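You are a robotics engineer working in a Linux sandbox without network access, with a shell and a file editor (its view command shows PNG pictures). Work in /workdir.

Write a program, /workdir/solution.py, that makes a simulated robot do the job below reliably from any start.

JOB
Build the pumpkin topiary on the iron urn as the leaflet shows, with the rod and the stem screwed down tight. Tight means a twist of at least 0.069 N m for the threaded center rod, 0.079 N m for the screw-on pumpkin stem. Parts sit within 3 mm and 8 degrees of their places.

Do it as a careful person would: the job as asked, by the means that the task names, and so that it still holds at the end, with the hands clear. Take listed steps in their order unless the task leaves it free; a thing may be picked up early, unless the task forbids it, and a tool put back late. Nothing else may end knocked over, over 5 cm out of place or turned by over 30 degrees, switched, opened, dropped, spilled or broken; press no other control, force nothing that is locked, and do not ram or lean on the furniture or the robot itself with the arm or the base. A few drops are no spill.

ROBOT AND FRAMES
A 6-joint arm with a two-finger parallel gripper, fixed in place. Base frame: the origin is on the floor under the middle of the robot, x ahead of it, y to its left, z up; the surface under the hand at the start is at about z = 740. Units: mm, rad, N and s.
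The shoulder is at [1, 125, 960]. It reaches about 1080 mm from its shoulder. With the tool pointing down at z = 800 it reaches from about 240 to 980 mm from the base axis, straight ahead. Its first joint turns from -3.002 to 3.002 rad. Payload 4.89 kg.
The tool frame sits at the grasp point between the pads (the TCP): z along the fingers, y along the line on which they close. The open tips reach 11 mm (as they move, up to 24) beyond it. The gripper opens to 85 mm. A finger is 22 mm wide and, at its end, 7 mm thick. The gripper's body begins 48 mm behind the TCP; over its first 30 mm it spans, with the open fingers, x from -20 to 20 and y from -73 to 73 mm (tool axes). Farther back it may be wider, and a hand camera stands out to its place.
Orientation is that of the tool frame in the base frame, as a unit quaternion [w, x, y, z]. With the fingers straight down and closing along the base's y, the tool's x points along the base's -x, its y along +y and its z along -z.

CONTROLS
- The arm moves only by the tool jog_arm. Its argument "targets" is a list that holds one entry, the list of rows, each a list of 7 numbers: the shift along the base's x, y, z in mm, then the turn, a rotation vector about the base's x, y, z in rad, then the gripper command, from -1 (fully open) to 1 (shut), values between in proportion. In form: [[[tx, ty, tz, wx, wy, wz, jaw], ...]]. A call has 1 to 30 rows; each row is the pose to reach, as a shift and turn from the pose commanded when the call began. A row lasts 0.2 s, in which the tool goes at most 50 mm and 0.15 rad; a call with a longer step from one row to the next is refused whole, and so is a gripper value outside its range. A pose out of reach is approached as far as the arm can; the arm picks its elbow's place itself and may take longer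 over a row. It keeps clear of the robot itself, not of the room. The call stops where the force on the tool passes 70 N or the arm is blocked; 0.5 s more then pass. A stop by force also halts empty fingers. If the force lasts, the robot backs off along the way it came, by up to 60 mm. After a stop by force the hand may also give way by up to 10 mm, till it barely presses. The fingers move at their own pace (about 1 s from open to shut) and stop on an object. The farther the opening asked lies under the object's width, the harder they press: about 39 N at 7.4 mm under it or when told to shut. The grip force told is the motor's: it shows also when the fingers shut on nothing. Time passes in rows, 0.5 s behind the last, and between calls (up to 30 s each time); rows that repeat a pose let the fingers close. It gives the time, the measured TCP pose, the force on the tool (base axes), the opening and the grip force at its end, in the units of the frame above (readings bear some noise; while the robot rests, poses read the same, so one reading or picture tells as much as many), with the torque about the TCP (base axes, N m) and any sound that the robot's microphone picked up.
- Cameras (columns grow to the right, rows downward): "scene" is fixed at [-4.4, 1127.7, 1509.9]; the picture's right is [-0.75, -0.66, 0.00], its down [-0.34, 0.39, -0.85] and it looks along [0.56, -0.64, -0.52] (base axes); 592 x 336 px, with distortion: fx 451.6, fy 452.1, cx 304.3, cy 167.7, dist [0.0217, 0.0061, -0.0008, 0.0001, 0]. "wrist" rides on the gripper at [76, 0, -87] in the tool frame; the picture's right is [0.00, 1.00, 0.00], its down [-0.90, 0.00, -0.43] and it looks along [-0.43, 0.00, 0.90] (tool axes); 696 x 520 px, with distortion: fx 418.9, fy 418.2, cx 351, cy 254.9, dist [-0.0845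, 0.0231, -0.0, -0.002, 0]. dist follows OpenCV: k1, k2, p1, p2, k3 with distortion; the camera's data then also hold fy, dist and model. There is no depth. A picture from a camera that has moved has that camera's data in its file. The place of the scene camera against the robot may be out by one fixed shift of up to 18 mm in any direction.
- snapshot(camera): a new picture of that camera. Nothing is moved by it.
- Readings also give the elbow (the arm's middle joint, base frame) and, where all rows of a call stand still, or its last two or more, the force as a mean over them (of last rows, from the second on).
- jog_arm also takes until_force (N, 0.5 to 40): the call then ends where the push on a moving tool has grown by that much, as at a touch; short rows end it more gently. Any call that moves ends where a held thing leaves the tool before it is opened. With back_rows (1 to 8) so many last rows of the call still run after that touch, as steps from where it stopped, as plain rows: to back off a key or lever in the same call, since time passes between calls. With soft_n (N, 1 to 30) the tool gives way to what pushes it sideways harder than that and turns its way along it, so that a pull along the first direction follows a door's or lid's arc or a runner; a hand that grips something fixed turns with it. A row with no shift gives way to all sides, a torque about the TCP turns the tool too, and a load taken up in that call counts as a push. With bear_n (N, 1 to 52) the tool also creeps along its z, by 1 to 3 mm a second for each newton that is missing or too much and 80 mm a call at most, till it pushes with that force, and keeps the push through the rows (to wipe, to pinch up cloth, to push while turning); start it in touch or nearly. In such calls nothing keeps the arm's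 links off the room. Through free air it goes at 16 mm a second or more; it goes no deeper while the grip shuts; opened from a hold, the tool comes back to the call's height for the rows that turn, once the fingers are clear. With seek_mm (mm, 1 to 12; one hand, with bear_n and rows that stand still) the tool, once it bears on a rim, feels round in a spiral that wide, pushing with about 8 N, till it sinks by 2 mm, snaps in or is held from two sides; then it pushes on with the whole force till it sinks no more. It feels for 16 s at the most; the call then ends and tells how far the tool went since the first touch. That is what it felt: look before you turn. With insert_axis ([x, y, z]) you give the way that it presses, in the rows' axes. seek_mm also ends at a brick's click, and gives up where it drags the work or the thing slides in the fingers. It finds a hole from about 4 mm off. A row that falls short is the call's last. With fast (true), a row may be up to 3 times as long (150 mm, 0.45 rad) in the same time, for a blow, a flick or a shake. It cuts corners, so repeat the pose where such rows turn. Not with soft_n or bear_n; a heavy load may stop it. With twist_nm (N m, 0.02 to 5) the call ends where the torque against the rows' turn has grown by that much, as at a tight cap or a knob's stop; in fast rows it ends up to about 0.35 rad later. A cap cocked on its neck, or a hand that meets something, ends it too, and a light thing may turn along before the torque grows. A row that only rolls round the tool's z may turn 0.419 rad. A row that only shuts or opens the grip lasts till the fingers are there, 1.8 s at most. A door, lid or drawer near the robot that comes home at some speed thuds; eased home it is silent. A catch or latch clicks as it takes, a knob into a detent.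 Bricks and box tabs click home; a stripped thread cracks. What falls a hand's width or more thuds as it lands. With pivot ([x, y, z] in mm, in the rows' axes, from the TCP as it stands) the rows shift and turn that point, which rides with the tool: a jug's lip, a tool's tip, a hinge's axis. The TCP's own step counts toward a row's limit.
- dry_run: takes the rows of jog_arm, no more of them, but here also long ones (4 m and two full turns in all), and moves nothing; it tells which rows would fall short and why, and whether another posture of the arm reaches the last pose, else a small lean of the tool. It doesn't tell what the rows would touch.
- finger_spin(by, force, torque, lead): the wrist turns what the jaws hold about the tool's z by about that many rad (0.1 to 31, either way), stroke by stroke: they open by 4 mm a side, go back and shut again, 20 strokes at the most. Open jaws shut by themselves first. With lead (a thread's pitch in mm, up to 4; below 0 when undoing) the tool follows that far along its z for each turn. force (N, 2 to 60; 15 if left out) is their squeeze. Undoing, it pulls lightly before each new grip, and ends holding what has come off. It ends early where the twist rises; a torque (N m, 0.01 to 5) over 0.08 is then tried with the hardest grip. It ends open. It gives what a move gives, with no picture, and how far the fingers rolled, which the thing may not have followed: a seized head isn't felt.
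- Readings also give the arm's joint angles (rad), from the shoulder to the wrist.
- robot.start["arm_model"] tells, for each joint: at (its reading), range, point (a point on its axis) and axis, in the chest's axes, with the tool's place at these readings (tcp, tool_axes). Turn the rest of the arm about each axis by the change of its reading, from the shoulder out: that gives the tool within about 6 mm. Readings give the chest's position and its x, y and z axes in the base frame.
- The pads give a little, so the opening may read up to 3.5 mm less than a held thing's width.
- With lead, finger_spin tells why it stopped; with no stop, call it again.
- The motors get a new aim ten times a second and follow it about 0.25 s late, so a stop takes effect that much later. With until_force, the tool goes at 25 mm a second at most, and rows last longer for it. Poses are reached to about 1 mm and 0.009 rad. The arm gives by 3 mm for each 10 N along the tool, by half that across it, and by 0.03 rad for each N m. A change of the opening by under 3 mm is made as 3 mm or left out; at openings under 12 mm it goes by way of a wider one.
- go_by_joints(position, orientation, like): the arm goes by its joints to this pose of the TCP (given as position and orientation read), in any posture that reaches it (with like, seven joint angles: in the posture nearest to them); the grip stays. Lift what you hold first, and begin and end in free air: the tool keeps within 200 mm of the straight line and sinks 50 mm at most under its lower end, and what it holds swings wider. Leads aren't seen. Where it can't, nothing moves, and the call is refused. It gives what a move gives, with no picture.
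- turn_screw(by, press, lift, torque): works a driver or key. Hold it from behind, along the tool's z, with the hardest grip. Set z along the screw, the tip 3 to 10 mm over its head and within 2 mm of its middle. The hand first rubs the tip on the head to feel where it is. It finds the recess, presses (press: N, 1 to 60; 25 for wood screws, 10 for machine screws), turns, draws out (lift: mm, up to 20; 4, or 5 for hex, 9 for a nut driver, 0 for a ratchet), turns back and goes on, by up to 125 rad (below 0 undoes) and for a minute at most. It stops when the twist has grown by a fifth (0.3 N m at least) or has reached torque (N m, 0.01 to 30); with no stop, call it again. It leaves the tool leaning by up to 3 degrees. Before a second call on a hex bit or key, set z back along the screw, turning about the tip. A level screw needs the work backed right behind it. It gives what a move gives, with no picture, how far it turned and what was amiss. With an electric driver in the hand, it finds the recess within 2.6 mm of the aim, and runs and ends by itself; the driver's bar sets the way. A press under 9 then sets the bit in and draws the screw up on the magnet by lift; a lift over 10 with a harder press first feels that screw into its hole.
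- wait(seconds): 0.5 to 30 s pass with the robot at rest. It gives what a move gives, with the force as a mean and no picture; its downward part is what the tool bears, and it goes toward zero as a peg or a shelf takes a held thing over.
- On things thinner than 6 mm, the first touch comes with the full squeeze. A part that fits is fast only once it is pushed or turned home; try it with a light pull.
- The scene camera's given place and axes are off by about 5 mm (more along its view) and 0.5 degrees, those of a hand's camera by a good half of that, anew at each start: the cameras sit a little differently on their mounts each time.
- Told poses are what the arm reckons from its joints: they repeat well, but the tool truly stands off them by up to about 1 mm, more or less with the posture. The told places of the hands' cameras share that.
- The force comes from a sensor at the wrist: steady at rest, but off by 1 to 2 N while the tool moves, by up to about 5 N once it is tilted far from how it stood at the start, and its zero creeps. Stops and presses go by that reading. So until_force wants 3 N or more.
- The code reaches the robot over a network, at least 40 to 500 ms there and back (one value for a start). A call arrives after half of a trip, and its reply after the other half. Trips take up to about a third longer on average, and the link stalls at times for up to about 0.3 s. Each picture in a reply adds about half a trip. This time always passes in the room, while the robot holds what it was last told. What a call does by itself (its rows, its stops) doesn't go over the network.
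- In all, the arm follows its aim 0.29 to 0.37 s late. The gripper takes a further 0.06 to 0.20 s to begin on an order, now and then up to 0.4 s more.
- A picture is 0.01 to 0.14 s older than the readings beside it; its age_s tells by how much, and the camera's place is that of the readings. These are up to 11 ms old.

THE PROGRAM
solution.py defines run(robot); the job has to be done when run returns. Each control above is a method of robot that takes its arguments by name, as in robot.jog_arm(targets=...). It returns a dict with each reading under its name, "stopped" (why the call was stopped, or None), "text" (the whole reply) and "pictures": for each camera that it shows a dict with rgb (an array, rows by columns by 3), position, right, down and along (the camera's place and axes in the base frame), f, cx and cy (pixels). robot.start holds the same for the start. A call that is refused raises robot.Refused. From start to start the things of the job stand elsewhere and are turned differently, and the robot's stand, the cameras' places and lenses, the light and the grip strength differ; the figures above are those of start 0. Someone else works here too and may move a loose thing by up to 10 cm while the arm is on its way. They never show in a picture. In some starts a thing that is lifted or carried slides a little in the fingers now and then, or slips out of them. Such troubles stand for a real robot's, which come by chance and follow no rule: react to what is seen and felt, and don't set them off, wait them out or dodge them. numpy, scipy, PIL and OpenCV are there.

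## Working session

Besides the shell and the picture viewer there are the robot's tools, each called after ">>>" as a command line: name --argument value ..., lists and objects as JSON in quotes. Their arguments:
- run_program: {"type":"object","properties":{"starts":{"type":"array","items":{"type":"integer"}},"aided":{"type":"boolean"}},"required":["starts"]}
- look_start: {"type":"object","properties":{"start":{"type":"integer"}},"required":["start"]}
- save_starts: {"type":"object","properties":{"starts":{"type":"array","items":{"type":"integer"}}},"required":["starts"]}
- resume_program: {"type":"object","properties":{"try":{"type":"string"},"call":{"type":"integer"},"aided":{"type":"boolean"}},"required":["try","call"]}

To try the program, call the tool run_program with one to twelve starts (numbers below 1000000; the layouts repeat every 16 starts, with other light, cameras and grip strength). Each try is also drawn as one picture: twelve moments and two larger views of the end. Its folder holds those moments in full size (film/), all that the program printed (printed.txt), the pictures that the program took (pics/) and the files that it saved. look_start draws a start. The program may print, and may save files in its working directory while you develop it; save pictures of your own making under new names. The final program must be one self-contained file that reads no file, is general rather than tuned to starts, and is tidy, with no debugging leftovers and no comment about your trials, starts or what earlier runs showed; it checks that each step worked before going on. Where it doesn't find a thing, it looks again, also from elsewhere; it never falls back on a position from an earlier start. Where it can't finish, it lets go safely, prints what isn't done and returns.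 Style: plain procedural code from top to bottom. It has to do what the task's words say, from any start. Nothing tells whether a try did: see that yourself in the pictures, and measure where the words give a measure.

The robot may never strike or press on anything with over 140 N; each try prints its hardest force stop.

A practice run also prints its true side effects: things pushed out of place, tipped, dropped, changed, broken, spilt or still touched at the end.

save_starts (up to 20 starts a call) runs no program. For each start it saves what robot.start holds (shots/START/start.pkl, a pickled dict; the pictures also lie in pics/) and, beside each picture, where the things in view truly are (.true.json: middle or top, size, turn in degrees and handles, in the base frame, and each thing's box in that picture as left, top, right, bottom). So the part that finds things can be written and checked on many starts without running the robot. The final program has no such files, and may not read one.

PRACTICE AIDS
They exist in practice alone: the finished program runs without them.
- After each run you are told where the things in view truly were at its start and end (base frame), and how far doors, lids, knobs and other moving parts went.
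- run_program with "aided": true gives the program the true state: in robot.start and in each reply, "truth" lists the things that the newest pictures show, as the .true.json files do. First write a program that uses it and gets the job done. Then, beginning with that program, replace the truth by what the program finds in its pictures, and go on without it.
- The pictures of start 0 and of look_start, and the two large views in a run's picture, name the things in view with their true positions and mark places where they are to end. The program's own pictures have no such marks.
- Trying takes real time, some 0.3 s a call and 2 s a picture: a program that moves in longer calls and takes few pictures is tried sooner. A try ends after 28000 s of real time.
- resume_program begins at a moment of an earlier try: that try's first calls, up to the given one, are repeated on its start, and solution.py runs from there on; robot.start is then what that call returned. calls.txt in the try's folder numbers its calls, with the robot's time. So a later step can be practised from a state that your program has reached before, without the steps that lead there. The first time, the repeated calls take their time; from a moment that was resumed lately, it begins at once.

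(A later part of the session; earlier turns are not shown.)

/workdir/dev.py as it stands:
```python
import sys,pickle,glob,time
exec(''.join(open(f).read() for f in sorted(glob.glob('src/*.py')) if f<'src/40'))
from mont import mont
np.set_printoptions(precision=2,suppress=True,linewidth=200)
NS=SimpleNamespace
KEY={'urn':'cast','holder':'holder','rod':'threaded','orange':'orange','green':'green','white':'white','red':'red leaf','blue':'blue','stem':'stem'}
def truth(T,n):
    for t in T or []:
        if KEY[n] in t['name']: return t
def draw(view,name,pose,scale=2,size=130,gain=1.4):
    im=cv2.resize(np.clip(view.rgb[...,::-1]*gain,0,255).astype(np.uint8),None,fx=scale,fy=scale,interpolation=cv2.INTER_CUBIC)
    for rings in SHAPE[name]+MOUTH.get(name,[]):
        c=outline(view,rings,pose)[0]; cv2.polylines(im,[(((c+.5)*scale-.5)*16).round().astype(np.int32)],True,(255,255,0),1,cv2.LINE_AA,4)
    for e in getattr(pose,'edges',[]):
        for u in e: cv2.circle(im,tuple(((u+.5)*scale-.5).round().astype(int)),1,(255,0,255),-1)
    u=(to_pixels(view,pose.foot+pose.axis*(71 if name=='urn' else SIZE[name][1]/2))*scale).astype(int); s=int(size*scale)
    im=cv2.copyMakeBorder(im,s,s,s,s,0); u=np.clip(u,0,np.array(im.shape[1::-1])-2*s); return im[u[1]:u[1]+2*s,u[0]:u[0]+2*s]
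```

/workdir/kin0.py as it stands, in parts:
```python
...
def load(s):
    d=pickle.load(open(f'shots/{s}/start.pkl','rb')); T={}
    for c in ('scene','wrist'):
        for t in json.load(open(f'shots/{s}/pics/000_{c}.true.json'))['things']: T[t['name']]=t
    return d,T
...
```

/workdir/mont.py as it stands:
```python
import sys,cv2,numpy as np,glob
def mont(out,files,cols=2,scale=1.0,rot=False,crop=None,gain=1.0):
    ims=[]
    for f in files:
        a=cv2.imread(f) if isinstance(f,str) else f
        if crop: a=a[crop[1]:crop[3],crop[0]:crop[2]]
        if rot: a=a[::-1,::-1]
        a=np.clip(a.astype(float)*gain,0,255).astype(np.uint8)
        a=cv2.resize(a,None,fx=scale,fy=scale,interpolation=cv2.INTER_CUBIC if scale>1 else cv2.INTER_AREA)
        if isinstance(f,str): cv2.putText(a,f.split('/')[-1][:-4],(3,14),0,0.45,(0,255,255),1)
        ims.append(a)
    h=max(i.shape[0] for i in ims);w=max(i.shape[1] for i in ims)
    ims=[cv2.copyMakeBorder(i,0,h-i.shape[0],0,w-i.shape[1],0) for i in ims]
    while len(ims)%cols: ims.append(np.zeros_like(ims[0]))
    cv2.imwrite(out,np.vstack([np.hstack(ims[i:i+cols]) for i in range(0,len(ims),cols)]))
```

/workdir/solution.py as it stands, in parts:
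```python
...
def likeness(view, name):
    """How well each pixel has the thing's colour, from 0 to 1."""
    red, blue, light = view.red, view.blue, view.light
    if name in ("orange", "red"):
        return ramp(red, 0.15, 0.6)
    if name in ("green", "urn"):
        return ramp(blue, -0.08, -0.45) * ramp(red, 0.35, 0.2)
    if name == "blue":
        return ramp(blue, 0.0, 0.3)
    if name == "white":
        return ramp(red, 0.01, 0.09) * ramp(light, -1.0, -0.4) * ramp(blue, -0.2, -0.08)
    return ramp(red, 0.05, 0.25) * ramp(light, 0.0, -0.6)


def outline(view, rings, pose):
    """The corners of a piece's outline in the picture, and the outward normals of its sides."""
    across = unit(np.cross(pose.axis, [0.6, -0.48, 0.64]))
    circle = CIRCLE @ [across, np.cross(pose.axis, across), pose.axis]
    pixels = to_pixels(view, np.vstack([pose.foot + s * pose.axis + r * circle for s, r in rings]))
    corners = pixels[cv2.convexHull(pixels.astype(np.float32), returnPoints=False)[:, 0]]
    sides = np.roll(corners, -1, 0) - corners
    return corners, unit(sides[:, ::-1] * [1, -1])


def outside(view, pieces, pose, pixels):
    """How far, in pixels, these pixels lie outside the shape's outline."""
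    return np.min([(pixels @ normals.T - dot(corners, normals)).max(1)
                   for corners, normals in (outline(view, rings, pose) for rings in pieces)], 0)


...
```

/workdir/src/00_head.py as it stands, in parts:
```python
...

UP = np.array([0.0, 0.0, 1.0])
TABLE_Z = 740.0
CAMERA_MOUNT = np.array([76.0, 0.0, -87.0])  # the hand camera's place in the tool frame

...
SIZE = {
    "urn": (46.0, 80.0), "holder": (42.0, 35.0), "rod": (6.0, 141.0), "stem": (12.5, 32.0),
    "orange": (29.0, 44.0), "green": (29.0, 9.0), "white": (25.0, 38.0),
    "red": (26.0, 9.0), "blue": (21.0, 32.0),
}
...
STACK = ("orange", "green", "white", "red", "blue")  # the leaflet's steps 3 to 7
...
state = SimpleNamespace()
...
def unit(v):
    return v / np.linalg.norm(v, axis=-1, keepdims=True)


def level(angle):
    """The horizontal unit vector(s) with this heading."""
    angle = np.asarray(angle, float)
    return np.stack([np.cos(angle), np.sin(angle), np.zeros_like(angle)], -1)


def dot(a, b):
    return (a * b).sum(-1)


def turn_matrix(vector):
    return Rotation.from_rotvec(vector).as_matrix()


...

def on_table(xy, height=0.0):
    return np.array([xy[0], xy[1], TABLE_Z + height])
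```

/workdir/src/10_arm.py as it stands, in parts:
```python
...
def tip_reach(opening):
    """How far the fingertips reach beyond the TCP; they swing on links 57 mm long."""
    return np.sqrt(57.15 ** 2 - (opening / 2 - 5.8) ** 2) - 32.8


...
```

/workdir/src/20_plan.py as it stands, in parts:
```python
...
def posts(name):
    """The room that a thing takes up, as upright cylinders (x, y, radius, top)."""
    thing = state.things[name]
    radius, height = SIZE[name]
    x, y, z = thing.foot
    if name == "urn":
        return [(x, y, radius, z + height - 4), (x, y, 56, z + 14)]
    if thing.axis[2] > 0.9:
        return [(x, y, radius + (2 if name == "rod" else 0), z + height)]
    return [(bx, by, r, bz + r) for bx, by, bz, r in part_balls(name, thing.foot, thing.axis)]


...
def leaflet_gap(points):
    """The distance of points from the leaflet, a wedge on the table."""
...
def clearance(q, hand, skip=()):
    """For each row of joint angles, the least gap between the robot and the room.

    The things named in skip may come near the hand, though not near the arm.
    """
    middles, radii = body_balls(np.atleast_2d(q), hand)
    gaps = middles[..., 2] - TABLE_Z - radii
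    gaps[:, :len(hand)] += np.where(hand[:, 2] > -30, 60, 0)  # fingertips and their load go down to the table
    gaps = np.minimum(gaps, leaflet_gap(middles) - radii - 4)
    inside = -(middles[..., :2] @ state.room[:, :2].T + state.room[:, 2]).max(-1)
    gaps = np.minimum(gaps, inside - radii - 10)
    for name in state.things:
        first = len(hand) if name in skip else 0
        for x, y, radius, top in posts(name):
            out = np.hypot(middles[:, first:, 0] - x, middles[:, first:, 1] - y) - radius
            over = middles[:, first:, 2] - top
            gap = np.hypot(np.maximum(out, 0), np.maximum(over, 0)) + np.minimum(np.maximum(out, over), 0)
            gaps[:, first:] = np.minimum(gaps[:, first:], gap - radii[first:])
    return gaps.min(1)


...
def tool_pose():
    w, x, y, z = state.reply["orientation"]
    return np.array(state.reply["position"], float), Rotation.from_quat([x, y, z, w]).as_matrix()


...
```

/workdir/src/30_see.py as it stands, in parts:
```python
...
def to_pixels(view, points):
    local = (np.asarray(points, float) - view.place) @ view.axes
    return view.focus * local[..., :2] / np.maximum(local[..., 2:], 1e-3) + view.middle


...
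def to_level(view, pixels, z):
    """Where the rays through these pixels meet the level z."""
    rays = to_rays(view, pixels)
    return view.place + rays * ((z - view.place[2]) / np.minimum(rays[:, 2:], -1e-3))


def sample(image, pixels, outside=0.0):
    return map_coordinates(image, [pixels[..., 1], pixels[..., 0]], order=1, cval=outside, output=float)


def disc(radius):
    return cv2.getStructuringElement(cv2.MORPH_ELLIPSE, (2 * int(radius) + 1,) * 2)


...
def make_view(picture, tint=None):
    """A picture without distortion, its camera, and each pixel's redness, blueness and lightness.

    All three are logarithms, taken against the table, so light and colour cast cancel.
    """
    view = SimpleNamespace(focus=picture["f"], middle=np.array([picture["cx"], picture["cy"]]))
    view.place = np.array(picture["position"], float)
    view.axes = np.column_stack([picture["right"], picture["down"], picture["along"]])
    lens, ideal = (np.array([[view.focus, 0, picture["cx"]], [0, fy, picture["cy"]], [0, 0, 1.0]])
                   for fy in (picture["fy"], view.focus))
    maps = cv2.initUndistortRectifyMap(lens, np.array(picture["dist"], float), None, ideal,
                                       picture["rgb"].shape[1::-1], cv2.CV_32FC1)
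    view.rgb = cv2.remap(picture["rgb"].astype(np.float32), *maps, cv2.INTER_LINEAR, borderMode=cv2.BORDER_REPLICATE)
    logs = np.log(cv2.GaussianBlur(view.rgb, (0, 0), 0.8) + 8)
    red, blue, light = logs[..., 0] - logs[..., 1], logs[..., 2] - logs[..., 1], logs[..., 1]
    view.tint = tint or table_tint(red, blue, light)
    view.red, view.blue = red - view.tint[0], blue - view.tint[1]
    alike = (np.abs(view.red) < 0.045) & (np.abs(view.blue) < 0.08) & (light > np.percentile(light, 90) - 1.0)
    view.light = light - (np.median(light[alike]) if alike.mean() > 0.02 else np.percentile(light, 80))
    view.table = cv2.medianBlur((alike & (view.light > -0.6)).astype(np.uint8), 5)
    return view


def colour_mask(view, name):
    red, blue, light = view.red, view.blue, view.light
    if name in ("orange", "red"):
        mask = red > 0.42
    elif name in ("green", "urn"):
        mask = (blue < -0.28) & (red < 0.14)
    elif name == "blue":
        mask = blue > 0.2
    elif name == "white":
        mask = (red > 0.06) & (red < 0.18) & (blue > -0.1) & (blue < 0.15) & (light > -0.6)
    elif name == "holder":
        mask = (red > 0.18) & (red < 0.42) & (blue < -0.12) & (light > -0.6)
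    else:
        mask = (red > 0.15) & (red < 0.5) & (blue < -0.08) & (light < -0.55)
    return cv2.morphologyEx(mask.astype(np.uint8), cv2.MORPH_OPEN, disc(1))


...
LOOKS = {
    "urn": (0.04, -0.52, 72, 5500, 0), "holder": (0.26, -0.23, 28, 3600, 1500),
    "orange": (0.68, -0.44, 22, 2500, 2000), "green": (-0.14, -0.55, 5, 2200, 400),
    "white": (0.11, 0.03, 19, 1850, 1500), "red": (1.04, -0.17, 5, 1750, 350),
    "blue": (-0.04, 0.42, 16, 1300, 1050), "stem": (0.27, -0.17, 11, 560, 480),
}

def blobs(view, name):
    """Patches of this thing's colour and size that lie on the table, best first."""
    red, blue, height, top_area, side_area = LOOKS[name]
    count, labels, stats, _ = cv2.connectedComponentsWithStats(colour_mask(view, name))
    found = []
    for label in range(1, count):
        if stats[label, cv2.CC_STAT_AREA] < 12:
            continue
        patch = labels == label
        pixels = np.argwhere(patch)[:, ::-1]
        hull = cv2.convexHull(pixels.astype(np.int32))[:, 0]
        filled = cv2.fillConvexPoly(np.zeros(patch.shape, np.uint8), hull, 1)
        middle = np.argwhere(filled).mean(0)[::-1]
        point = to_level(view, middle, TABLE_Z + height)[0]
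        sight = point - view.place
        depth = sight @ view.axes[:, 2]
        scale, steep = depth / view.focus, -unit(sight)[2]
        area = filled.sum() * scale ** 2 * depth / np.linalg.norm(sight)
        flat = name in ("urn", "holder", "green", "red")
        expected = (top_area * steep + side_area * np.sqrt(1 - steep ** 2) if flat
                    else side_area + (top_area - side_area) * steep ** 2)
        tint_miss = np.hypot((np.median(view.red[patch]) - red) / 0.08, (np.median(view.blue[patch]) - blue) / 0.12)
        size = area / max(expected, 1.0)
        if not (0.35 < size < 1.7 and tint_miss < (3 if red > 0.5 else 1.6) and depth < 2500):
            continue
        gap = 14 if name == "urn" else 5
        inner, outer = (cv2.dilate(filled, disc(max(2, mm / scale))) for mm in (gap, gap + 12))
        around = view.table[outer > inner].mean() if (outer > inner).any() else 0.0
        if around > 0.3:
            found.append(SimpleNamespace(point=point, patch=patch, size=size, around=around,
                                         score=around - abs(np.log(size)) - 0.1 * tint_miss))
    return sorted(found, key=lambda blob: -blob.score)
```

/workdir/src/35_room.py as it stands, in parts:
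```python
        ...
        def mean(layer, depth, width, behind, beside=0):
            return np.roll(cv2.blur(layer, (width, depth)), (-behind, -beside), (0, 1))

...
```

```bash
cd /workdir && python3 - <<'EOF'
s=open('src/00_head.py').read()
s=s.replace('''def on_table(xy, height=0.0):
    return np.array([xy[0], xy[1], TABLE_Z + height])
''','''def on_table(xy, height=0.0):
    return np.array([xy[0], xy[1], TABLE_Z + height])


def heading_of(v):
    return np.arctan2(v[..., 1], v[..., 0])


def pose_at(foot, axis=UP):
    return SimpleNamespace(foot=np.array(foot, float), axis=axis)


def middle_of(name, pose):
    return pose.foot + SIZE[name][1] / 2 * pose.axis


def is_upright(pose):
    return pose.axis[2] > 0.9
''')
s=s.replace('''UP = np.array([0.0, 0.0, 1.0])
''','''UP = np.array([0.0, 0.0, 1.0])
HEADINGS = np.radians(np.arange(0, 360, 5))
''')
open('src/00_head.py','w').write(s)

s=open('src/20_plan.py').read()
s=s.replace('''    gaps[:, :len(hand)] += np.where(hand[:, 2] > -30, 60, 0)  # fingertips and their load go down to the table
''','''    if skip:  # to grip, the fingertips go down to the table
        gaps[:, :len(hand)] += np.where(hand[:, 2] > -30, 60, 0)
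''').replace("if thing.axis[2] > 0.9:","if is_upright(thing):")
open('src/20_plan.py','w').write(s)

s=open('src/30_see.py').read()
a=s.index('def blobs')
s=s[:a]+'''def blobs(view, name):
    """Patches of this thing's colour and size that lie on the table, best first."""
    red, blue, height, top_area, side_area = LOOKS[name]
    count, labels, stats, _ = cv2.connectedComponentsWithStats(colour_mask(view, name) & ~view.hidden)
    found = []
    for label in 1 + np.flatnonzero(stats[1:, cv2.CC_STAT_AREA] >= 12):
        left, top, width, depth = stats[label, :4]
        pixels = np.argwhere(labels[top:top + depth, left:left + width] == label)[:, ::-1] + [left, top]
        hull = cv2.convexHull(pixels.astype(np.int32))[:, 0]
        moments = cv2.moments(hull)
        if moments["m00"] == 0:
            continue
        point = to_level(view, np.array([moments["m10"], moments["m01"]]) / moments["m00"], TABLE_Z + height)[0]
        sight = point - view.place
        scale, steep = sight @ view.axes[:, 2] / view.focus, -unit(sight)[2]
        area = (moments["m00"] + (width + depth) * 0.8) * scale ** 2 * (unit(sight) @ view.axes[:, 2])
        flat = name in ("urn", "holder", "green", "red")
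        expected = (top_area * steep + side_area * np.sqrt(1 - steep ** 2) if flat
                    else side_area + (top_area - side_area) * steep ** 2)
        size = area / max(expected, 1.0)
        at = pixels[:, 1], pixels[:, 0]
        tint_miss = np.hypot((np.median(view.red[at]) - red) / 0.08, (np.median(view.blue[at]) - blue) / 0.12)
        if not (0.35 < size < 1.7 and tint_miss < (3.5 if red > 0.5 else 1.8) and scale * view.focus < 2500):
            continue
        distance = cv2.distanceTransform(cv2.fillConvexPoly(np.ones(labels.shape, np.uint8), hull, 0), cv2.DIST_L2, 3)
        gap = max(14 if name == "urn" else 5, 2 * scale)
        band = (np.abs(distance * scale - gap - 6) < max(6, scale)) & ~view.hidden
        around = view.table[band].mean() if band.any() else 0.0
        if around > 0.3:
            found.append(SimpleNamespace(point=point, pixels=pixels, size=size, around=around,
                                         score=around - abs(np.log(size)) - 0.1 * tint_miss))
    return sorted(found, key=lambda blob: -blob.score)


'''
s=s.replace('''    view.table = cv2.medianBlur((alike & (view.light > -0.6)).astype(np.uint8), 5)
''','''    view.table = cv2.medianBlur((alike & (view.light > -0.6)).astype(np.uint8), 5)
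    view.hidden = np.zeros(light.shape, bool)
''')
s=s.replace('''    return cv2.morphologyEx(mask.astype(np.uint8), cv2.MORPH_OPEN, disc(1))''','''    return cv2.morphologyEx((mask & ~view.hidden).astype(np.uint8), cv2.MORPH_OPEN, disc(1))''').replace("colour_mask(view, name) & ~view.hidden)","colour_mask(view, name))")
open('src/30_see.py','w').write(s)
EOF
cat > src/32_fit.py <<'EOF'
# ---------------------------------------------------------------- fitting outlines

def barrel(radius, height):
    return [[(height * s, radius * r) for low, r in ((0.0, 0.5), (0.07, 0.79), (0.2, 0.92), (0.4, 0.98))
             for s in (low, 1 - low)]]


# Each thing's shape as convex pieces, each given by its rings (height, radius).
# Of the urn only the moss counts; of the rod in its holder, what sticks out.
ROD_TOP, ROD_STUD = [(127.3, 5.9), (130.5, 3.8)], [(130.5, 2.9), (139.2, 2.9), (140.6, 2.0)]
SHAPE = {
    "urn": [[(71.0, 40.8)]],
    "rod": [[(0, 5.9), *ROD_TOP], ROD_STUD], "stored rod": [[(30, 6.1), *ROD_TOP], ROD_STUD],
    "stem": [[(0, 12.3), (4, 10.8)], [(4, 10.8), (9, 9.0)], [(9, 9.0), (16, 8.1)], [(16, 8.1), (31, 7.6)]],
    "orange": barrel(29, 44), "white": barrel(25.3, 38), "blue": barrel(21, 32),
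    "green": [[(0, 21), (3, 28.4), (5, 28.4), (9, 21)]], "red": [[(0, 20), (3, 25.5), (5, 25.5), (9, 20)]],
}
MOUTH = {"orange": [[(44, 8.4)]], "white": [[(38, 8.6)]], "blue": [[(31.7, 8.4)]]}  # the rim of a pumpkin's hole
CIRCLE = level(np.arange(48) * np.pi / 24)
ALONG_TABLE = [[20.0, 0, 0], [0, 20.0, 0]]


def ramp(values, low, high):
    return np.clip((values - low) / (high - low), 0, 1)


def likeness(view, name):
    """How well each pixel has the thing's colour, from 0 to 1."""
    red, blue, light = view.red, view.blue, view.light
    if name in ("orange", "red"):
        return ramp(red, 0.15, 0.6)
    if name in ("green", "urn"):
        return ramp(blue, -0.08, -0.45) * ramp(red, 0.35, 0.2)
    if name == "blue":
        return ramp(blue, 0.0, 0.3)
    if name == "white":
        return ramp(red, 0.01, 0.09) * ramp(light, -1.0, -0.4) * ramp(blue, -0.2, -0.08)
    return ramp(red, 0.05, 0.25) * ramp(light, 0.3, -0.3)


def outline(view, rings, pose):
    """The corners of a piece's outline in the picture, and the outward normals of its sides."""
    across = unit(np.cross(pose.axis, [0.6, -0.48, 0.64]))
    circle = CIRCLE @ [across, np.cross(pose.axis, across), pose.axis]
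    pixels = to_pixels(view, np.vstack([pose.foot + s * pose.axis + r * circle for s, r in rings]))
    corners = pixels[cv2.convexHull(pixels.astype(np.float32), returnPoints=False)[:, 0]]
    sides = np.roll(corners, -1, 0) - corners
    return corners, unit(sides[:, ::-1] * [1, -1])


def outside(view, pieces, pose, pixels):
    """How far, in pixels, these pixels lie outside the shape's outline."""
    return np.min([(pixels @ normals.T - dot(corners, normals)).max(1)
                   for corners, normals in (outline(view, rings, pose) for rings in pieces)], 0)


def cover(view, outlines, margin=0):
    """The pixels within any of these convex outlines."""
    mask = np.zeros(view.hidden.shape, np.uint8)
    for corners in outlines:
        cv2.fillConvexPoly(mask, cv2.convexHull(np.clip(corners, -3000, 3000).round().astype(np.int32)), 1)
    return cv2.dilate(mask, disc(margin)) > 0


def silhouette(view, name, pose, margin=0):
    return cover(view, [outline(view, rings, pose)[0] for rings in SHAPE[name]], margin)


def find_edges(view, signal, pieces, pose, reach):
    """Pixels within reach of the outline where the signal falls off outward.

    A signal of several channels may change either way. Also gives how many points of the
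    outline were in sight, and how many there are.
    """
    points, normals = [], []
    for rings in pieces:
        corners, side_normals = outline(view, rings, pose)
        closed = np.vstack([corners, corners[:1]])
        along = np.concatenate([[0], np.cumsum(np.linalg.norm(np.diff(closed, axis=0), axis=1))])
        marks = np.linspace(0, along[-1], int(np.clip(along[-1] / 2, 40, 300)), endpoint=False)
        points.append(np.column_stack([np.interp(marks, along, values) for values in closed.T]))
        normals.append(side_normals[np.searchsorted(along, marks, "right") - 1])
    points, normals = np.vstack(points), np.vstack(normals)
    outer = outside(view, pieces, pose, points + normals) > 0.5
    in_sight = outer & (sample(view.hidden.view(np.uint8), points, 1.0) < 0.5)
    offsets = np.arange(-reach - 2, reach + 2.1, 0.5)
    paths = points[in_sight, None] + offsets[:, None] * normals[in_sight, None]
    falls = [-2 * gaussian_filter1d(sample(channel, paths, np.nan), 1.5, axis=1, order=1) for channel in signal]
    fall = np.nan_to_num(falls[0] if len(falls) == 1 else np.linalg.norm(falls, axis=0))
    fall *= sample(view.hidden.view(np.uint8), paths) < 0.5
    best = np.argmax(fall * np.exp(-0.5 * (offsets / reach) ** 2), 1)
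    peak = fall[np.arange(len(best)), best]
    weights = np.maximum(fall - 0.6 * peak[:, None], 0) * (np.abs(np.arange(len(offsets)) - best[:, None]) < 5)
    found = peak > 0.04
    pixels = (weights[found, :, None] * paths[found]).sum(1) / weights[found].sum(1)[:, None]
    return SimpleNamespace(pixels=pixels, in_sight=in_sight.sum(), total=outer.sum())


def edge_signals(view, name, pose, mm, fine):
    """Each outline of the thing, with the signal that falls off across it."""
    if "rod" in name or (name == "stem" and fine):
        return [(SHAPE[name], np.moveaxis(view.rgb, 2, 0) / np.percentile(view.rgb[::4, ::4], 75))]
    alike = likeness(view, name)
    if name not in MOUTH or unit(view.place - pose.foot - SIZE[name][1] * pose.axis) @ pose.axis < 0.3:
        return [(SHAPE[name], [alike])]
    hole = ramp(cv2.dilate(view.light, disc(2.5 / mm)) - view.light, 0.05, 0.4) if name == "white" else -alike
    return [(SHAPE[name], [alike]), (MOUTH[name], [hole])]


def fit(view, name, guess, shifts, turns=(), reach=10.0):
    """The pose near guess whose outline fits the picture.

    The rows of shifts and turns are the ways in which it may differ, each as long as is likely.
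    The result tells which share of the outline is in sight, and which share of that is matched.
    """
    ways = np.array([[*shift, 0, 0, 0] for shift in shifts] + [[0, 0, 0, *turn] for turn in turns] + [[0] * 6])
    half = SHAPE[name][-1][-1][0] / 2 if name not in STACK else SIZE[name][1] / 2
    mm = np.linalg.norm(guess.foot + half * guess.axis - view.place) / view.focus
    rough = max(0.8, (1.0 if name in STACK else 0.3) / mm)  # lobes and leaves make an outline rough

    def posed(amounts):
        change = amounts @ ways
        axis = turn_matrix(change[3:]) @ guess.axis
        return pose_at(guess.foot + change[:3] + half * (guess.axis - axis), axis)

    def misses(amounts):  # the last amount is the blur that widens or narrows the whole outline
        pose = posed(amounts)
        return np.concatenate([outside(view, pieces, pose, found.pixels) - amounts[-1] * blur
                               for (pieces, _), found, blur in zip(signals, edges, (0.7, -0.7))]) / rough

    amounts, nudges = np.zeros(len(ways)), 0.01 * np.eye(len(ways))
    for stage, band in enumerate((reach, reach / 2, min(reach / 2, 3.0 if name in STACK else 1.5))):
        band = max(band / mm, 3.0)
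        signals = edge_signals(view, name, guess, mm, stage == 2)
        edges = [find_edges(view, signal, pieces, posed(amounts), band) for pieces, signal in signals]
        for _ in range(4):
            miss = misses(amounts)
            slope = np.array([misses(amounts + nudge) - miss for nudge in nudges]) / 0.01
            weights = 40 / max(len(miss), 40) / (1 + (miss / max(1.0, band / rough / 4)) ** 2)
            amounts -= np.linalg.solve(slope * weights @ slope.T + np.eye(len(ways)), slope * weights @ miss + amounts)
    pose = posed(amounts)
    pose.edges = edges[0].pixels
    pose.seen = edges[0].in_sight / max(edges[0].total, 1)
    good = np.split(np.abs(misses(amounts)) < 2, [len(pose.edges)])
    pose.match = np.mean([part.sum() / max(found.in_sight, 10) for part, found in zip(good, edges)])
    return pose


EOF
cat > src/38_look.py <<'EOF'
# ---------------------------------------------------------------- finding the things

# The height of a part's middle when it lies on its side, and how its top end dips.
LYING = {"stem": (10.1, 0.137), "rod": (6.0, 0.0), "orange": (29.0, 0.0), "white": (25.0, 0.0), "blue": (21.0, 0.0)}
STORED_HEIGHT = 5.0  # of the rod's foot in its holder


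def place_camera(view, mount):
    """Sets the hand camera where it truly sits: mount is its offset from the TCP and its twist."""
    view.place = view.tcp + view.told_axes @ mount[:3]
    view.axes = view.told_axes @ turn_matrix(mount[3:] / 100)
    return view


def hand_view(picture):
    """A picture of the hand camera as a view, with what the fingers hide."""
    view = make_view(picture, state.tint)
    view.tcp, R = tool_pose()
    view.told_axes = view.axes
    place_camera(view, state.mount)
    half, tip = state.reply["opening"] / 2, tip_reach(state.reply["opening"])
    pad = [(x, y, z) for x in (-11, 11) for y in (half, half + 8) for z in (tip, tip - 38)]
    links = [(x, y, z) for x in (-14, 14) for y, z in ((half + 2, tip - 25), (half + 15, tip - 20), (half + 2, -45))]
    levers = [(x, y, z) for x in (-14, 14) for y, z in ((half + 14, tip - 38), (half + 34, tip - 34), (75, -62), (20, -62))]
    view.hidden = cover(view, [to_pixels(view, view.tcp + np.multiply(piece, [1, side, 1]) @ R.T)
                               for piece in (pad, links, levers) for side in (-1, 1)], 3)
    return view


def look():
    return hand_view(state.robot.snapshot(camera="wrist")["pictures"]["wrist"])


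def lying_pose(name, point, heading):
    rise, dip = LYING[name]
    axis = np.cos(dip) * level(heading) - np.sin(dip) * UP
    return pose_at(on_table(point, rise) - SIZE[name][1] / 2 * axis, axis)


def fit_on_table(view, name, guess, reach=10.0):
    return fit(view, name, guess, ALONG_TABLE, [] if is_upright(guess) else [0.4 * UP], reach)


def resting_guesses(view, name, blob):
    """The part standing at the blob, and lying there in the way that covers the blob best."""
    guesses = [pose_at(on_table(blob.point))]
    if name not in LYING:
        return guesses

    def stray(pose):
        middle = np.vstack([outline(view, rings, pose)[0] for rings in SHAPE[name]])
        moments = cv2.moments(cv2.convexHull(middle.astype(np.float32)))
        shift = np.array([moments["m10"], moments["m01"]]) / moments["m00"] - to_pixels(view, blob.point)
        return np.abs(outside(view, SHAPE[name], pose, rim + shift)).mean()

    rim = cv2.convexHull(blob.pixels.astype(np.int32))[:, 0]
    lying = [lying_pose(name, blob.point, heading) for heading in HEADINGS[::3]]
    if name in MOUTH:  # both ends are alike: call the nearer one the top
        lying = [pose for pose in lying if pose.axis @ (view.place - blob.point) >= 0]
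    best = min(lying, key=stray)
    return guesses + [best]


def is_free_table(point):
    edges = state.table_edges
    return (edges[:, :2] @ point[:2] + edges[:, 2]).max() < 20 and (state.leaflet is None or leaflet_gap(point) > 5)


def sight(view, name):
    """The thing's pose on the table as this view shows it, or None."""
    found = [blob for blob in blobs(view, name) if is_free_table(on_table(blob.point, 5))][:3]
    if name == "holder":
        return next((pose_at(on_table(blob.point)) for blob in found if blob.size > 0.65 and blob.around > 0.45), None)
    poses = [fit_on_table(view, name, guess) for blob in found for guess in resting_guesses(view, name, blob)]
    poses = [pose for pose in poses if pose.match > 0.62 and pose.seen > 0.6]
    return max(poses, key=lambda pose: pose.match + 0.1 * (is_upright(pose) and name in MOUTH), default=None)


def sight_rod(view):
    """The rod's pose in its holder as this view shows it, or None."""
    holder = sight(view, "holder")
    if holder is None:
        return None
    starts = [holder.foot + STORED_HEIGHT * UP + shift for shift in (np.zeros(3), *(7 * CIRCLE[::12]))]
    pose = max((fit(view, "stored rod", pose_at(foot), ALONG_TABLE, reach=6) for foot in starts), key=lambda p: p.match)
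    return pose if pose.match > 0.62 and pose.seen > 0.6 else None


EOF
cat >> dev.py <<'EOF'
state.table_edges=np.array([[1.,0,-3000]]); state.leaflet=None
def old_view(l,X,tint):
    state.reply=l[2]; state.mount=X[:6]; state.tint=tint; return hand_view(l[1])
def draw(view,name,pose,scale=2,size=130,gain=1.4):
    rgb=np.clip(view.rgb[...,::-1]*gain,0,255); rgb[view.hidden]=rgb[view.hidden]*0.7+[70,0,0]
    im=cv2.resize(rgb.astype(np.uint8),None,fx=scale,fy=scale,interpolation=cv2.INTER_CUBIC)
    if pose is None: return cv2.resize(im,(int(2*size*scale),)*2,interpolation=cv2.INTER_AREA)
    for rings in SHAPE.get(name,[[(35,5)]])+MOUTH.get(name,[]):
        c=outline(view,rings,pose)[0]; cv2.polylines(im,[(((c+.5)*scale-.5)*16).round().astype(np.int32)],True,(255,255,0),1,cv2.LINE_AA,4)
    for u in getattr(pose,'edges',[]): cv2.circle(im,tuple(((u+.5)*scale-.5).round().astype(int)),1,(255,0,255),-1)
    u=(to_pixels(view,pose.foot+pose.axis*(71 if name=='urn' else 90 if 'rod' in name else SIZE[name][1]/2))*scale).astype(int); s=int(size*scale)
    im=cv2.copyMakeBorder(im,s,s,s,s,0); u=np.clip(u,0,np.array(im.shape[1::-1])-2*s); return im[u[1]:u[1]+2*s,u[0]:u[0]+2*s]
EOF
cat > t_mask.py <<'EOF'
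from dev import *
L=pickle.load(open('runs/013_start4/log.pkl','rb')); tint=make_view(L[0][1]).tint; X=pickle.load(open('cal4.pkl','rb'))
ims=[]
for i in (0,9,12,17,53,54):
    v=old_view(L[i],X,tint); rgb=np.clip(v.rgb[...,::-1]*2,0,255); rgb[v.hidden]=rgb[v.hidden]*0.7+[70,0,0]; ims.append(rgb.astype(np.uint8))
mont('v/a.png',ims,3,0.9)
for l in L[:3]+L[9:60:3]:
    v=old_view(l,X,tint); print(l[0]); t0=time.time()
    for n in list(LOOKS)+['rod']:
        p=sight_rod(v) if n=='rod' else sight(v,n); t=truth(l[3],n)
        if p: print('   ',n,(middle_of(n,p)-t['centre']) if t else 'NO TRUTH',p.axis,round(getattr(p,'match',0),2),round(getattr(p,'seen',0),2))
        elif t: print('   ',n,'missed',t['centre'])
    print('   time',time.time()-t0)
EOF
python3 t_mask.py
```

```text
('survey',)
    urn [0.81 1.57 0.  ] [0. 0. 1.] 1.0 1.0
    holder [-2.11  2.89  0.5 ] [0. 0. 1.] 0 0
    orange missed [633.0, 563.0, 762.0]
    green [-1.13  1.82  0.5 ] [0. 0. 1.] 1.0 1.0
    white [-1.27  1.06  0.  ] [0. 0. 1.] 1.0 1.0
    red [-0.53  0.28  0.5 ] [0. 0. 1.] 1.0 1.0
    blue [0.22 1.03 0.  ] [0. 0. 1.] 0.97 0.66
    stem [-0.15  1.66  0.1 ] [ 0.86  0.5  -0.14] 1.0 1.0
    rod missed [752.0, 132.0, 815.0]
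   time 0.5815420150756836
('survey',)
    urn [-0.68  3.13  0.  ] [0. 0. 1.] 1.0 1.0
    orange [-0.63  0.42  0.  ] [0. 0. 1.] 0.95 1.0
    green missed [674.0, -2.0, 744.0]
    white missed [757.0, 286.0, 759.0]
    red [-1.79  1.53  0.5 ] [0. 0. 1.] 1.0 1.0
    blue [-0.95  1.13  0.  ] [0. 0. 1.] 1.0 1.0
    stem missed [605.0, 111.0, 750.0]
    rod missed [752.0, 132.0, 815.0]
   time 0.3013463020324707
('survey',)
    urn [ 2.3  -1.02  0.  ] [0. 0. 1.] 0.97 0.82
    holder [ 1.38 -0.36  0.5 ] [0. 0. 1.] 0 0
    orange missed [633.0, 563.0, 762.0]
    green [ 0.53 -0.57  0.5 ] [0. 0. 1.] 1.0 1.0
    white [ 0.47 -0.9   0.  ] [0. 0. 1.] 0.99 0.68
    red missed [675.0, 316.0, 744.0]
    blue missed [611.0, 464.0, 756.0]
    stem [ 1.47 -0.62  0.1 ] [ 0.85  0.5  -0.14] 1.0 1.0
    rod [ 0.57 -1.35  0.5 ] [0. 0. 1.] 0.92 1.0
   time 0.40402817726135254
('hover', 'rod')
    urn missed [524.0, 262.0, 780.0]
    holder [ 1.29 -1.26  0.5 ] [0. 0. 1.] 0 0
    orange missed [633.0, 563.0, 762.0]
    green [0.51 1.82 0.5 ] [0. 0. 1.] 0.96 1.0
    white missed [757.0, 286.0, 759.0]
    red [ 1.21 -1.37  0.5 ] [0. 0. 1.] 0.99 0.83
    blue missed [611.0, 464.0, 756.0]
    stem [1.55 1.08 0.1 ] [ 0.85  0.5  -0.14] 0.86 1.0
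    rod [0.26 0.37 0.5 ] [0. 0. 1.] 0.99 1.0
   time 0.3839726448059082
('lifted', 'rod')
    urn missed [524.0, 262.0, 780.0]
    holder [ 1.34 -1.1   0.5 ] [0. 0. 1.] 0 0
    orange missed [633.0, 563.0, 762.0]
    green [0.61 1.88 0.5 ] [0. 0. 1.] 0.96 1.0
    white missed [757.0, 286.0, 759.0]
    red missed [675.0, 316.0, 744.0]
    blue missed [611.0, 464.0, 756.0]
    stem [1.63 1.23 0.1 ] [ 0.85  0.5  -0.14] 0.9 1.0
    rod [  0.28   0.55 -59.5 ] [0. 0. 1.] 0.66 1.0
   time 0.44443535804748535
('hover', 'orange')
    urn missed [524.0, 262.0, 780.0]
    orange [0.24 0.27 0.  ] [0. 0. 1.] 0.94 1.0
    green missed [674.0, -2.0, 744.0]
    white missed [757.0, 286.0, 759.0]
    red missed [675.0, 316.0, 744.0]
    blue missed [611.0, 464.0, 756.0]
    stem missed [605.0, 111.0, 750.0]
    rod missed [524.0, 262.0, 882.0]
   time 0.23799371719360352
('lifted', 'orange')
    urn missed [524.0, 262.0, 780.0]
    orange missed [633.0, 563.0, 823.0]
    green missed [674.0, -2.0, 744.0]
    white missed [757.0, 286.0, 759.0]
    red missed [675.0, 316.0, 744.0]
    blue missed [611.0, 464.0, 756.0]
    stem missed [605.0, 111.0, 750.0]
    rod missed [524.0, 262.0, 882.0]
   time 0.2938671112060547
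('entered', 'orange')
    urn missed [524.0, 262.0, 780.0]
    holder [-5.51  3.4   0.5 ] [0. 0. 1.] 0 0
    orange missed [525.0, 263.0, 959.0]
    green [-0.56  0.65  0.5 ] [0. 0. 1.] 0.99 1.0
    white [-0.88 -0.09  0.  ] [0. 0. 1.] 0.99 0.76
    red missed [675.0, 316.0, 744.0]
    blue missed [611.0, 464.0, 756.0]
    stem [0.1  0.62 0.1 ] [ 0.85  0.5  -0.14] 0.97 1.0
    rod missed [524.0, 262.0, 882.0]
   time 0.38375306129455566
('hover', 'green')
    urn missed [524.0, 262.0, 780.0]
    holder missed [752.0, 132.0, 757.0]
    orange missed [525.0, 262.0, 834.0]
    green [-0.07  0.19  0.5 ] [0. 0. 1.] 1.0 1.0
    white missed [757.0, 286.0, 759.0]
    red missed [675.0, 316.0, 744.0]
    blue missed [611.0, 464.0, 756.0]
    stem missed [605.0, 111.0, 750.0]
    rod missed [524.0, 262.0, 882.0]
   time 0.03470873832702637
('lifted', 'green')
    urn missed [524.0, 262.0, 780.0]
    holder missed [752.0, 132.0, 757.0]
    orange missed [525.0, 262.0, 834.0]
    green missed [674.0, -2.0, 804.0]
    white missed [757.0, 286.0, 759.0]
    red missed [675.0, 316.0, 744.0]
    blue missed [611.0, 464.0, 756.0]
    stem missed [605.0, 111.0, 750.0]
    rod missed [524.0, 262.0, 882.0]
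   time 0.015501737594604492
('entered', 'green')
    urn missed [524.0, 262.0, 780.0]
    holder missed [752.0, 132.0, 757.0]
    orange missed [525.0, 262.0, 834.0]
    green missed [525.0, 261.0, 942.0]
    white missed [757.0, 286.0, 759.0]
    red missed [675.0, 316.0, 744.0]
    blue [-0.63 -0.08  0.  ] [0. 0. 1.] 1.0 1.0
    stem missed [605.0, 111.0, 750.0]
    rod missed [524.0, 262.0, 882.0]
   time 0.08138513565063477
('hover', 'white')
    urn missed [524.0, 262.0, 780.0]
    holder missed [752.0, 132.0, 757.0]
    orange missed [525.0, 262.0, 834.0]
    green missed [525.0, 262.0, 860.0]
    white [-0.66  1.4   0.  ] [0. 0. 1.] 0.97 1.0
    red [0.54 0.38 0.5 ] [0. 0. 1.] 1.0 1.0
    blue missed [611.0, 464.0, 756.0]
    rod missed [524.0, 262.0, 882.0]
   time 0.10759139060974121
('lifted', 'white')
    urn missed [524.0, 262.0, 780.0]
    holder missed [752.0, 132.0, 757.0]
    orange missed [525.0, 262.0, 834.0]
    green missed [525.0, 262.0, 860.0]
    white missed [757.0, 287.0, 817.0]
    red [0.36 0.45 0.5 ] [0. 0. 1.] 0.99 1.0
    blue missed [611.0, 464.0, 756.0]
    rod missed [524.0, 262.0, 882.0]
   time 0.04087710380554199
('entered', 'white')
    urn missed [524.0, 262.0, 780.0]
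    holder missed [752.0, 132.0, 757.0]
    orange missed [525.0, 262.0, 834.0]
    green missed [525.0, 262.0, 860.0]
    white missed [523.0, 262.0, 957.0]
    red missed [675.0, 316.0, 744.0]
    blue [-0.64 -0.36  0.  ] [0. 0. 1.] 0.99 0.79
    stem NO TRUTH [-0.89 -0.43 -0.14] 0.64 0.77
    rod missed [524.0, 262.0, 882.0]
   time 0.1715686321258545
('hover', 'red')
    urn missed [524.0, 262.0, 780.0]
    holder missed [752.0, 132.0, 757.0]
    orange missed [525.0, 262.0, 834.0]
    green missed [525.0, 262.0, 860.0]
    white missed [524.0, 262.0, 884.0]
    red [-0.68  0.72  0.5 ] [0. 0. 1.] 1.0 1.0
    blue [0.13 0.35 0.  ] [0. 0. 1.] 0.99 1.0
    rod missed [524.0, 262.0, 882.0]
   time 0.10305666923522949
('lifted', 'red')
    urn missed [524.0, 262.0, 780.0]
    holder missed [752.0, 132.0, 757.0]
    orange missed [525.0, 262.0, 834.0]
    green missed [525.0, 262.0, 860.0]
    white missed [524.0, 262.0, 884.0]
    red missed [674.0, 317.0, 804.0]
    blue [0.02 0.41 0.  ] [0. 0. 1.] 1.0 1.0
    rod missed [524.0, 262.0, 882.0]
   time 0.08081436157226562
('entered', 'red')
    urn missed [524.0, 262.0, 780.0]
    holder missed [752.0, 132.0, 757.0]
    orange missed [525.0, 262.0, 834.0]
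    green missed [525.0, 262.0, 860.0]
    white missed [524.0, 262.0, 884.0]
    red missed [524.0, 262.0, 941.0]
    blue [-0.67 -0.44  0.  ] [0. 0. 1.] 1.0 0.76
    rod missed [524.0, 262.0, 882.0]
   time 0.17693519592285156
('hover', 'blue')
    urn missed [524.0, 262.0, 780.0]
    holder missed [752.0, 132.0, 757.0]
    orange missed [525.0, 262.0, 834.0]
    green missed [525.0, 262.0, 860.0]
    white missed [524.0, 262.0, 884.0]
    red missed [524.0, 262.0, 907.0]
    blue [-0.58  1.06  0.  ] [0. 0. 1.] 0.99 1.0
    rod missed [524.0, 262.0, 882.0]
   time 0.06363940238952637
('lifted', 'blue')
    urn missed [524.0, 262.0, 780.0]
    holder missed [752.0, 132.0, 757.0]
    orange missed [525.0, 262.0, 834.0]
    green missed [525.0, 262.0, 860.0]
    white missed [524.0, 262.0, 884.0]
    red missed [524.0, 262.0, 907.0]
    blue missed [611.0, 464.0, 816.0]
    rod missed [524.0, 262.0, 882.0]
   time 0.010385990142822266
('entered', 'blue')
    urn missed [524.0, 262.0, 780.0]
    holder missed [752.0, 132.0, 757.0]
    orange missed [525.0, 262.0, 834.0]
    green missed [525.0, 262.0, 860.0]
    white missed [524.0, 262.0, 884.0]
    red missed [524.0, 262.0, 907.0]
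    blue missed [523.0, 262.0, 953.0]
    stem missed [605.0, 111.0, 750.0]
    rod missed [524.0, 262.0, 882.0]
   time 0.1449141502380371
```

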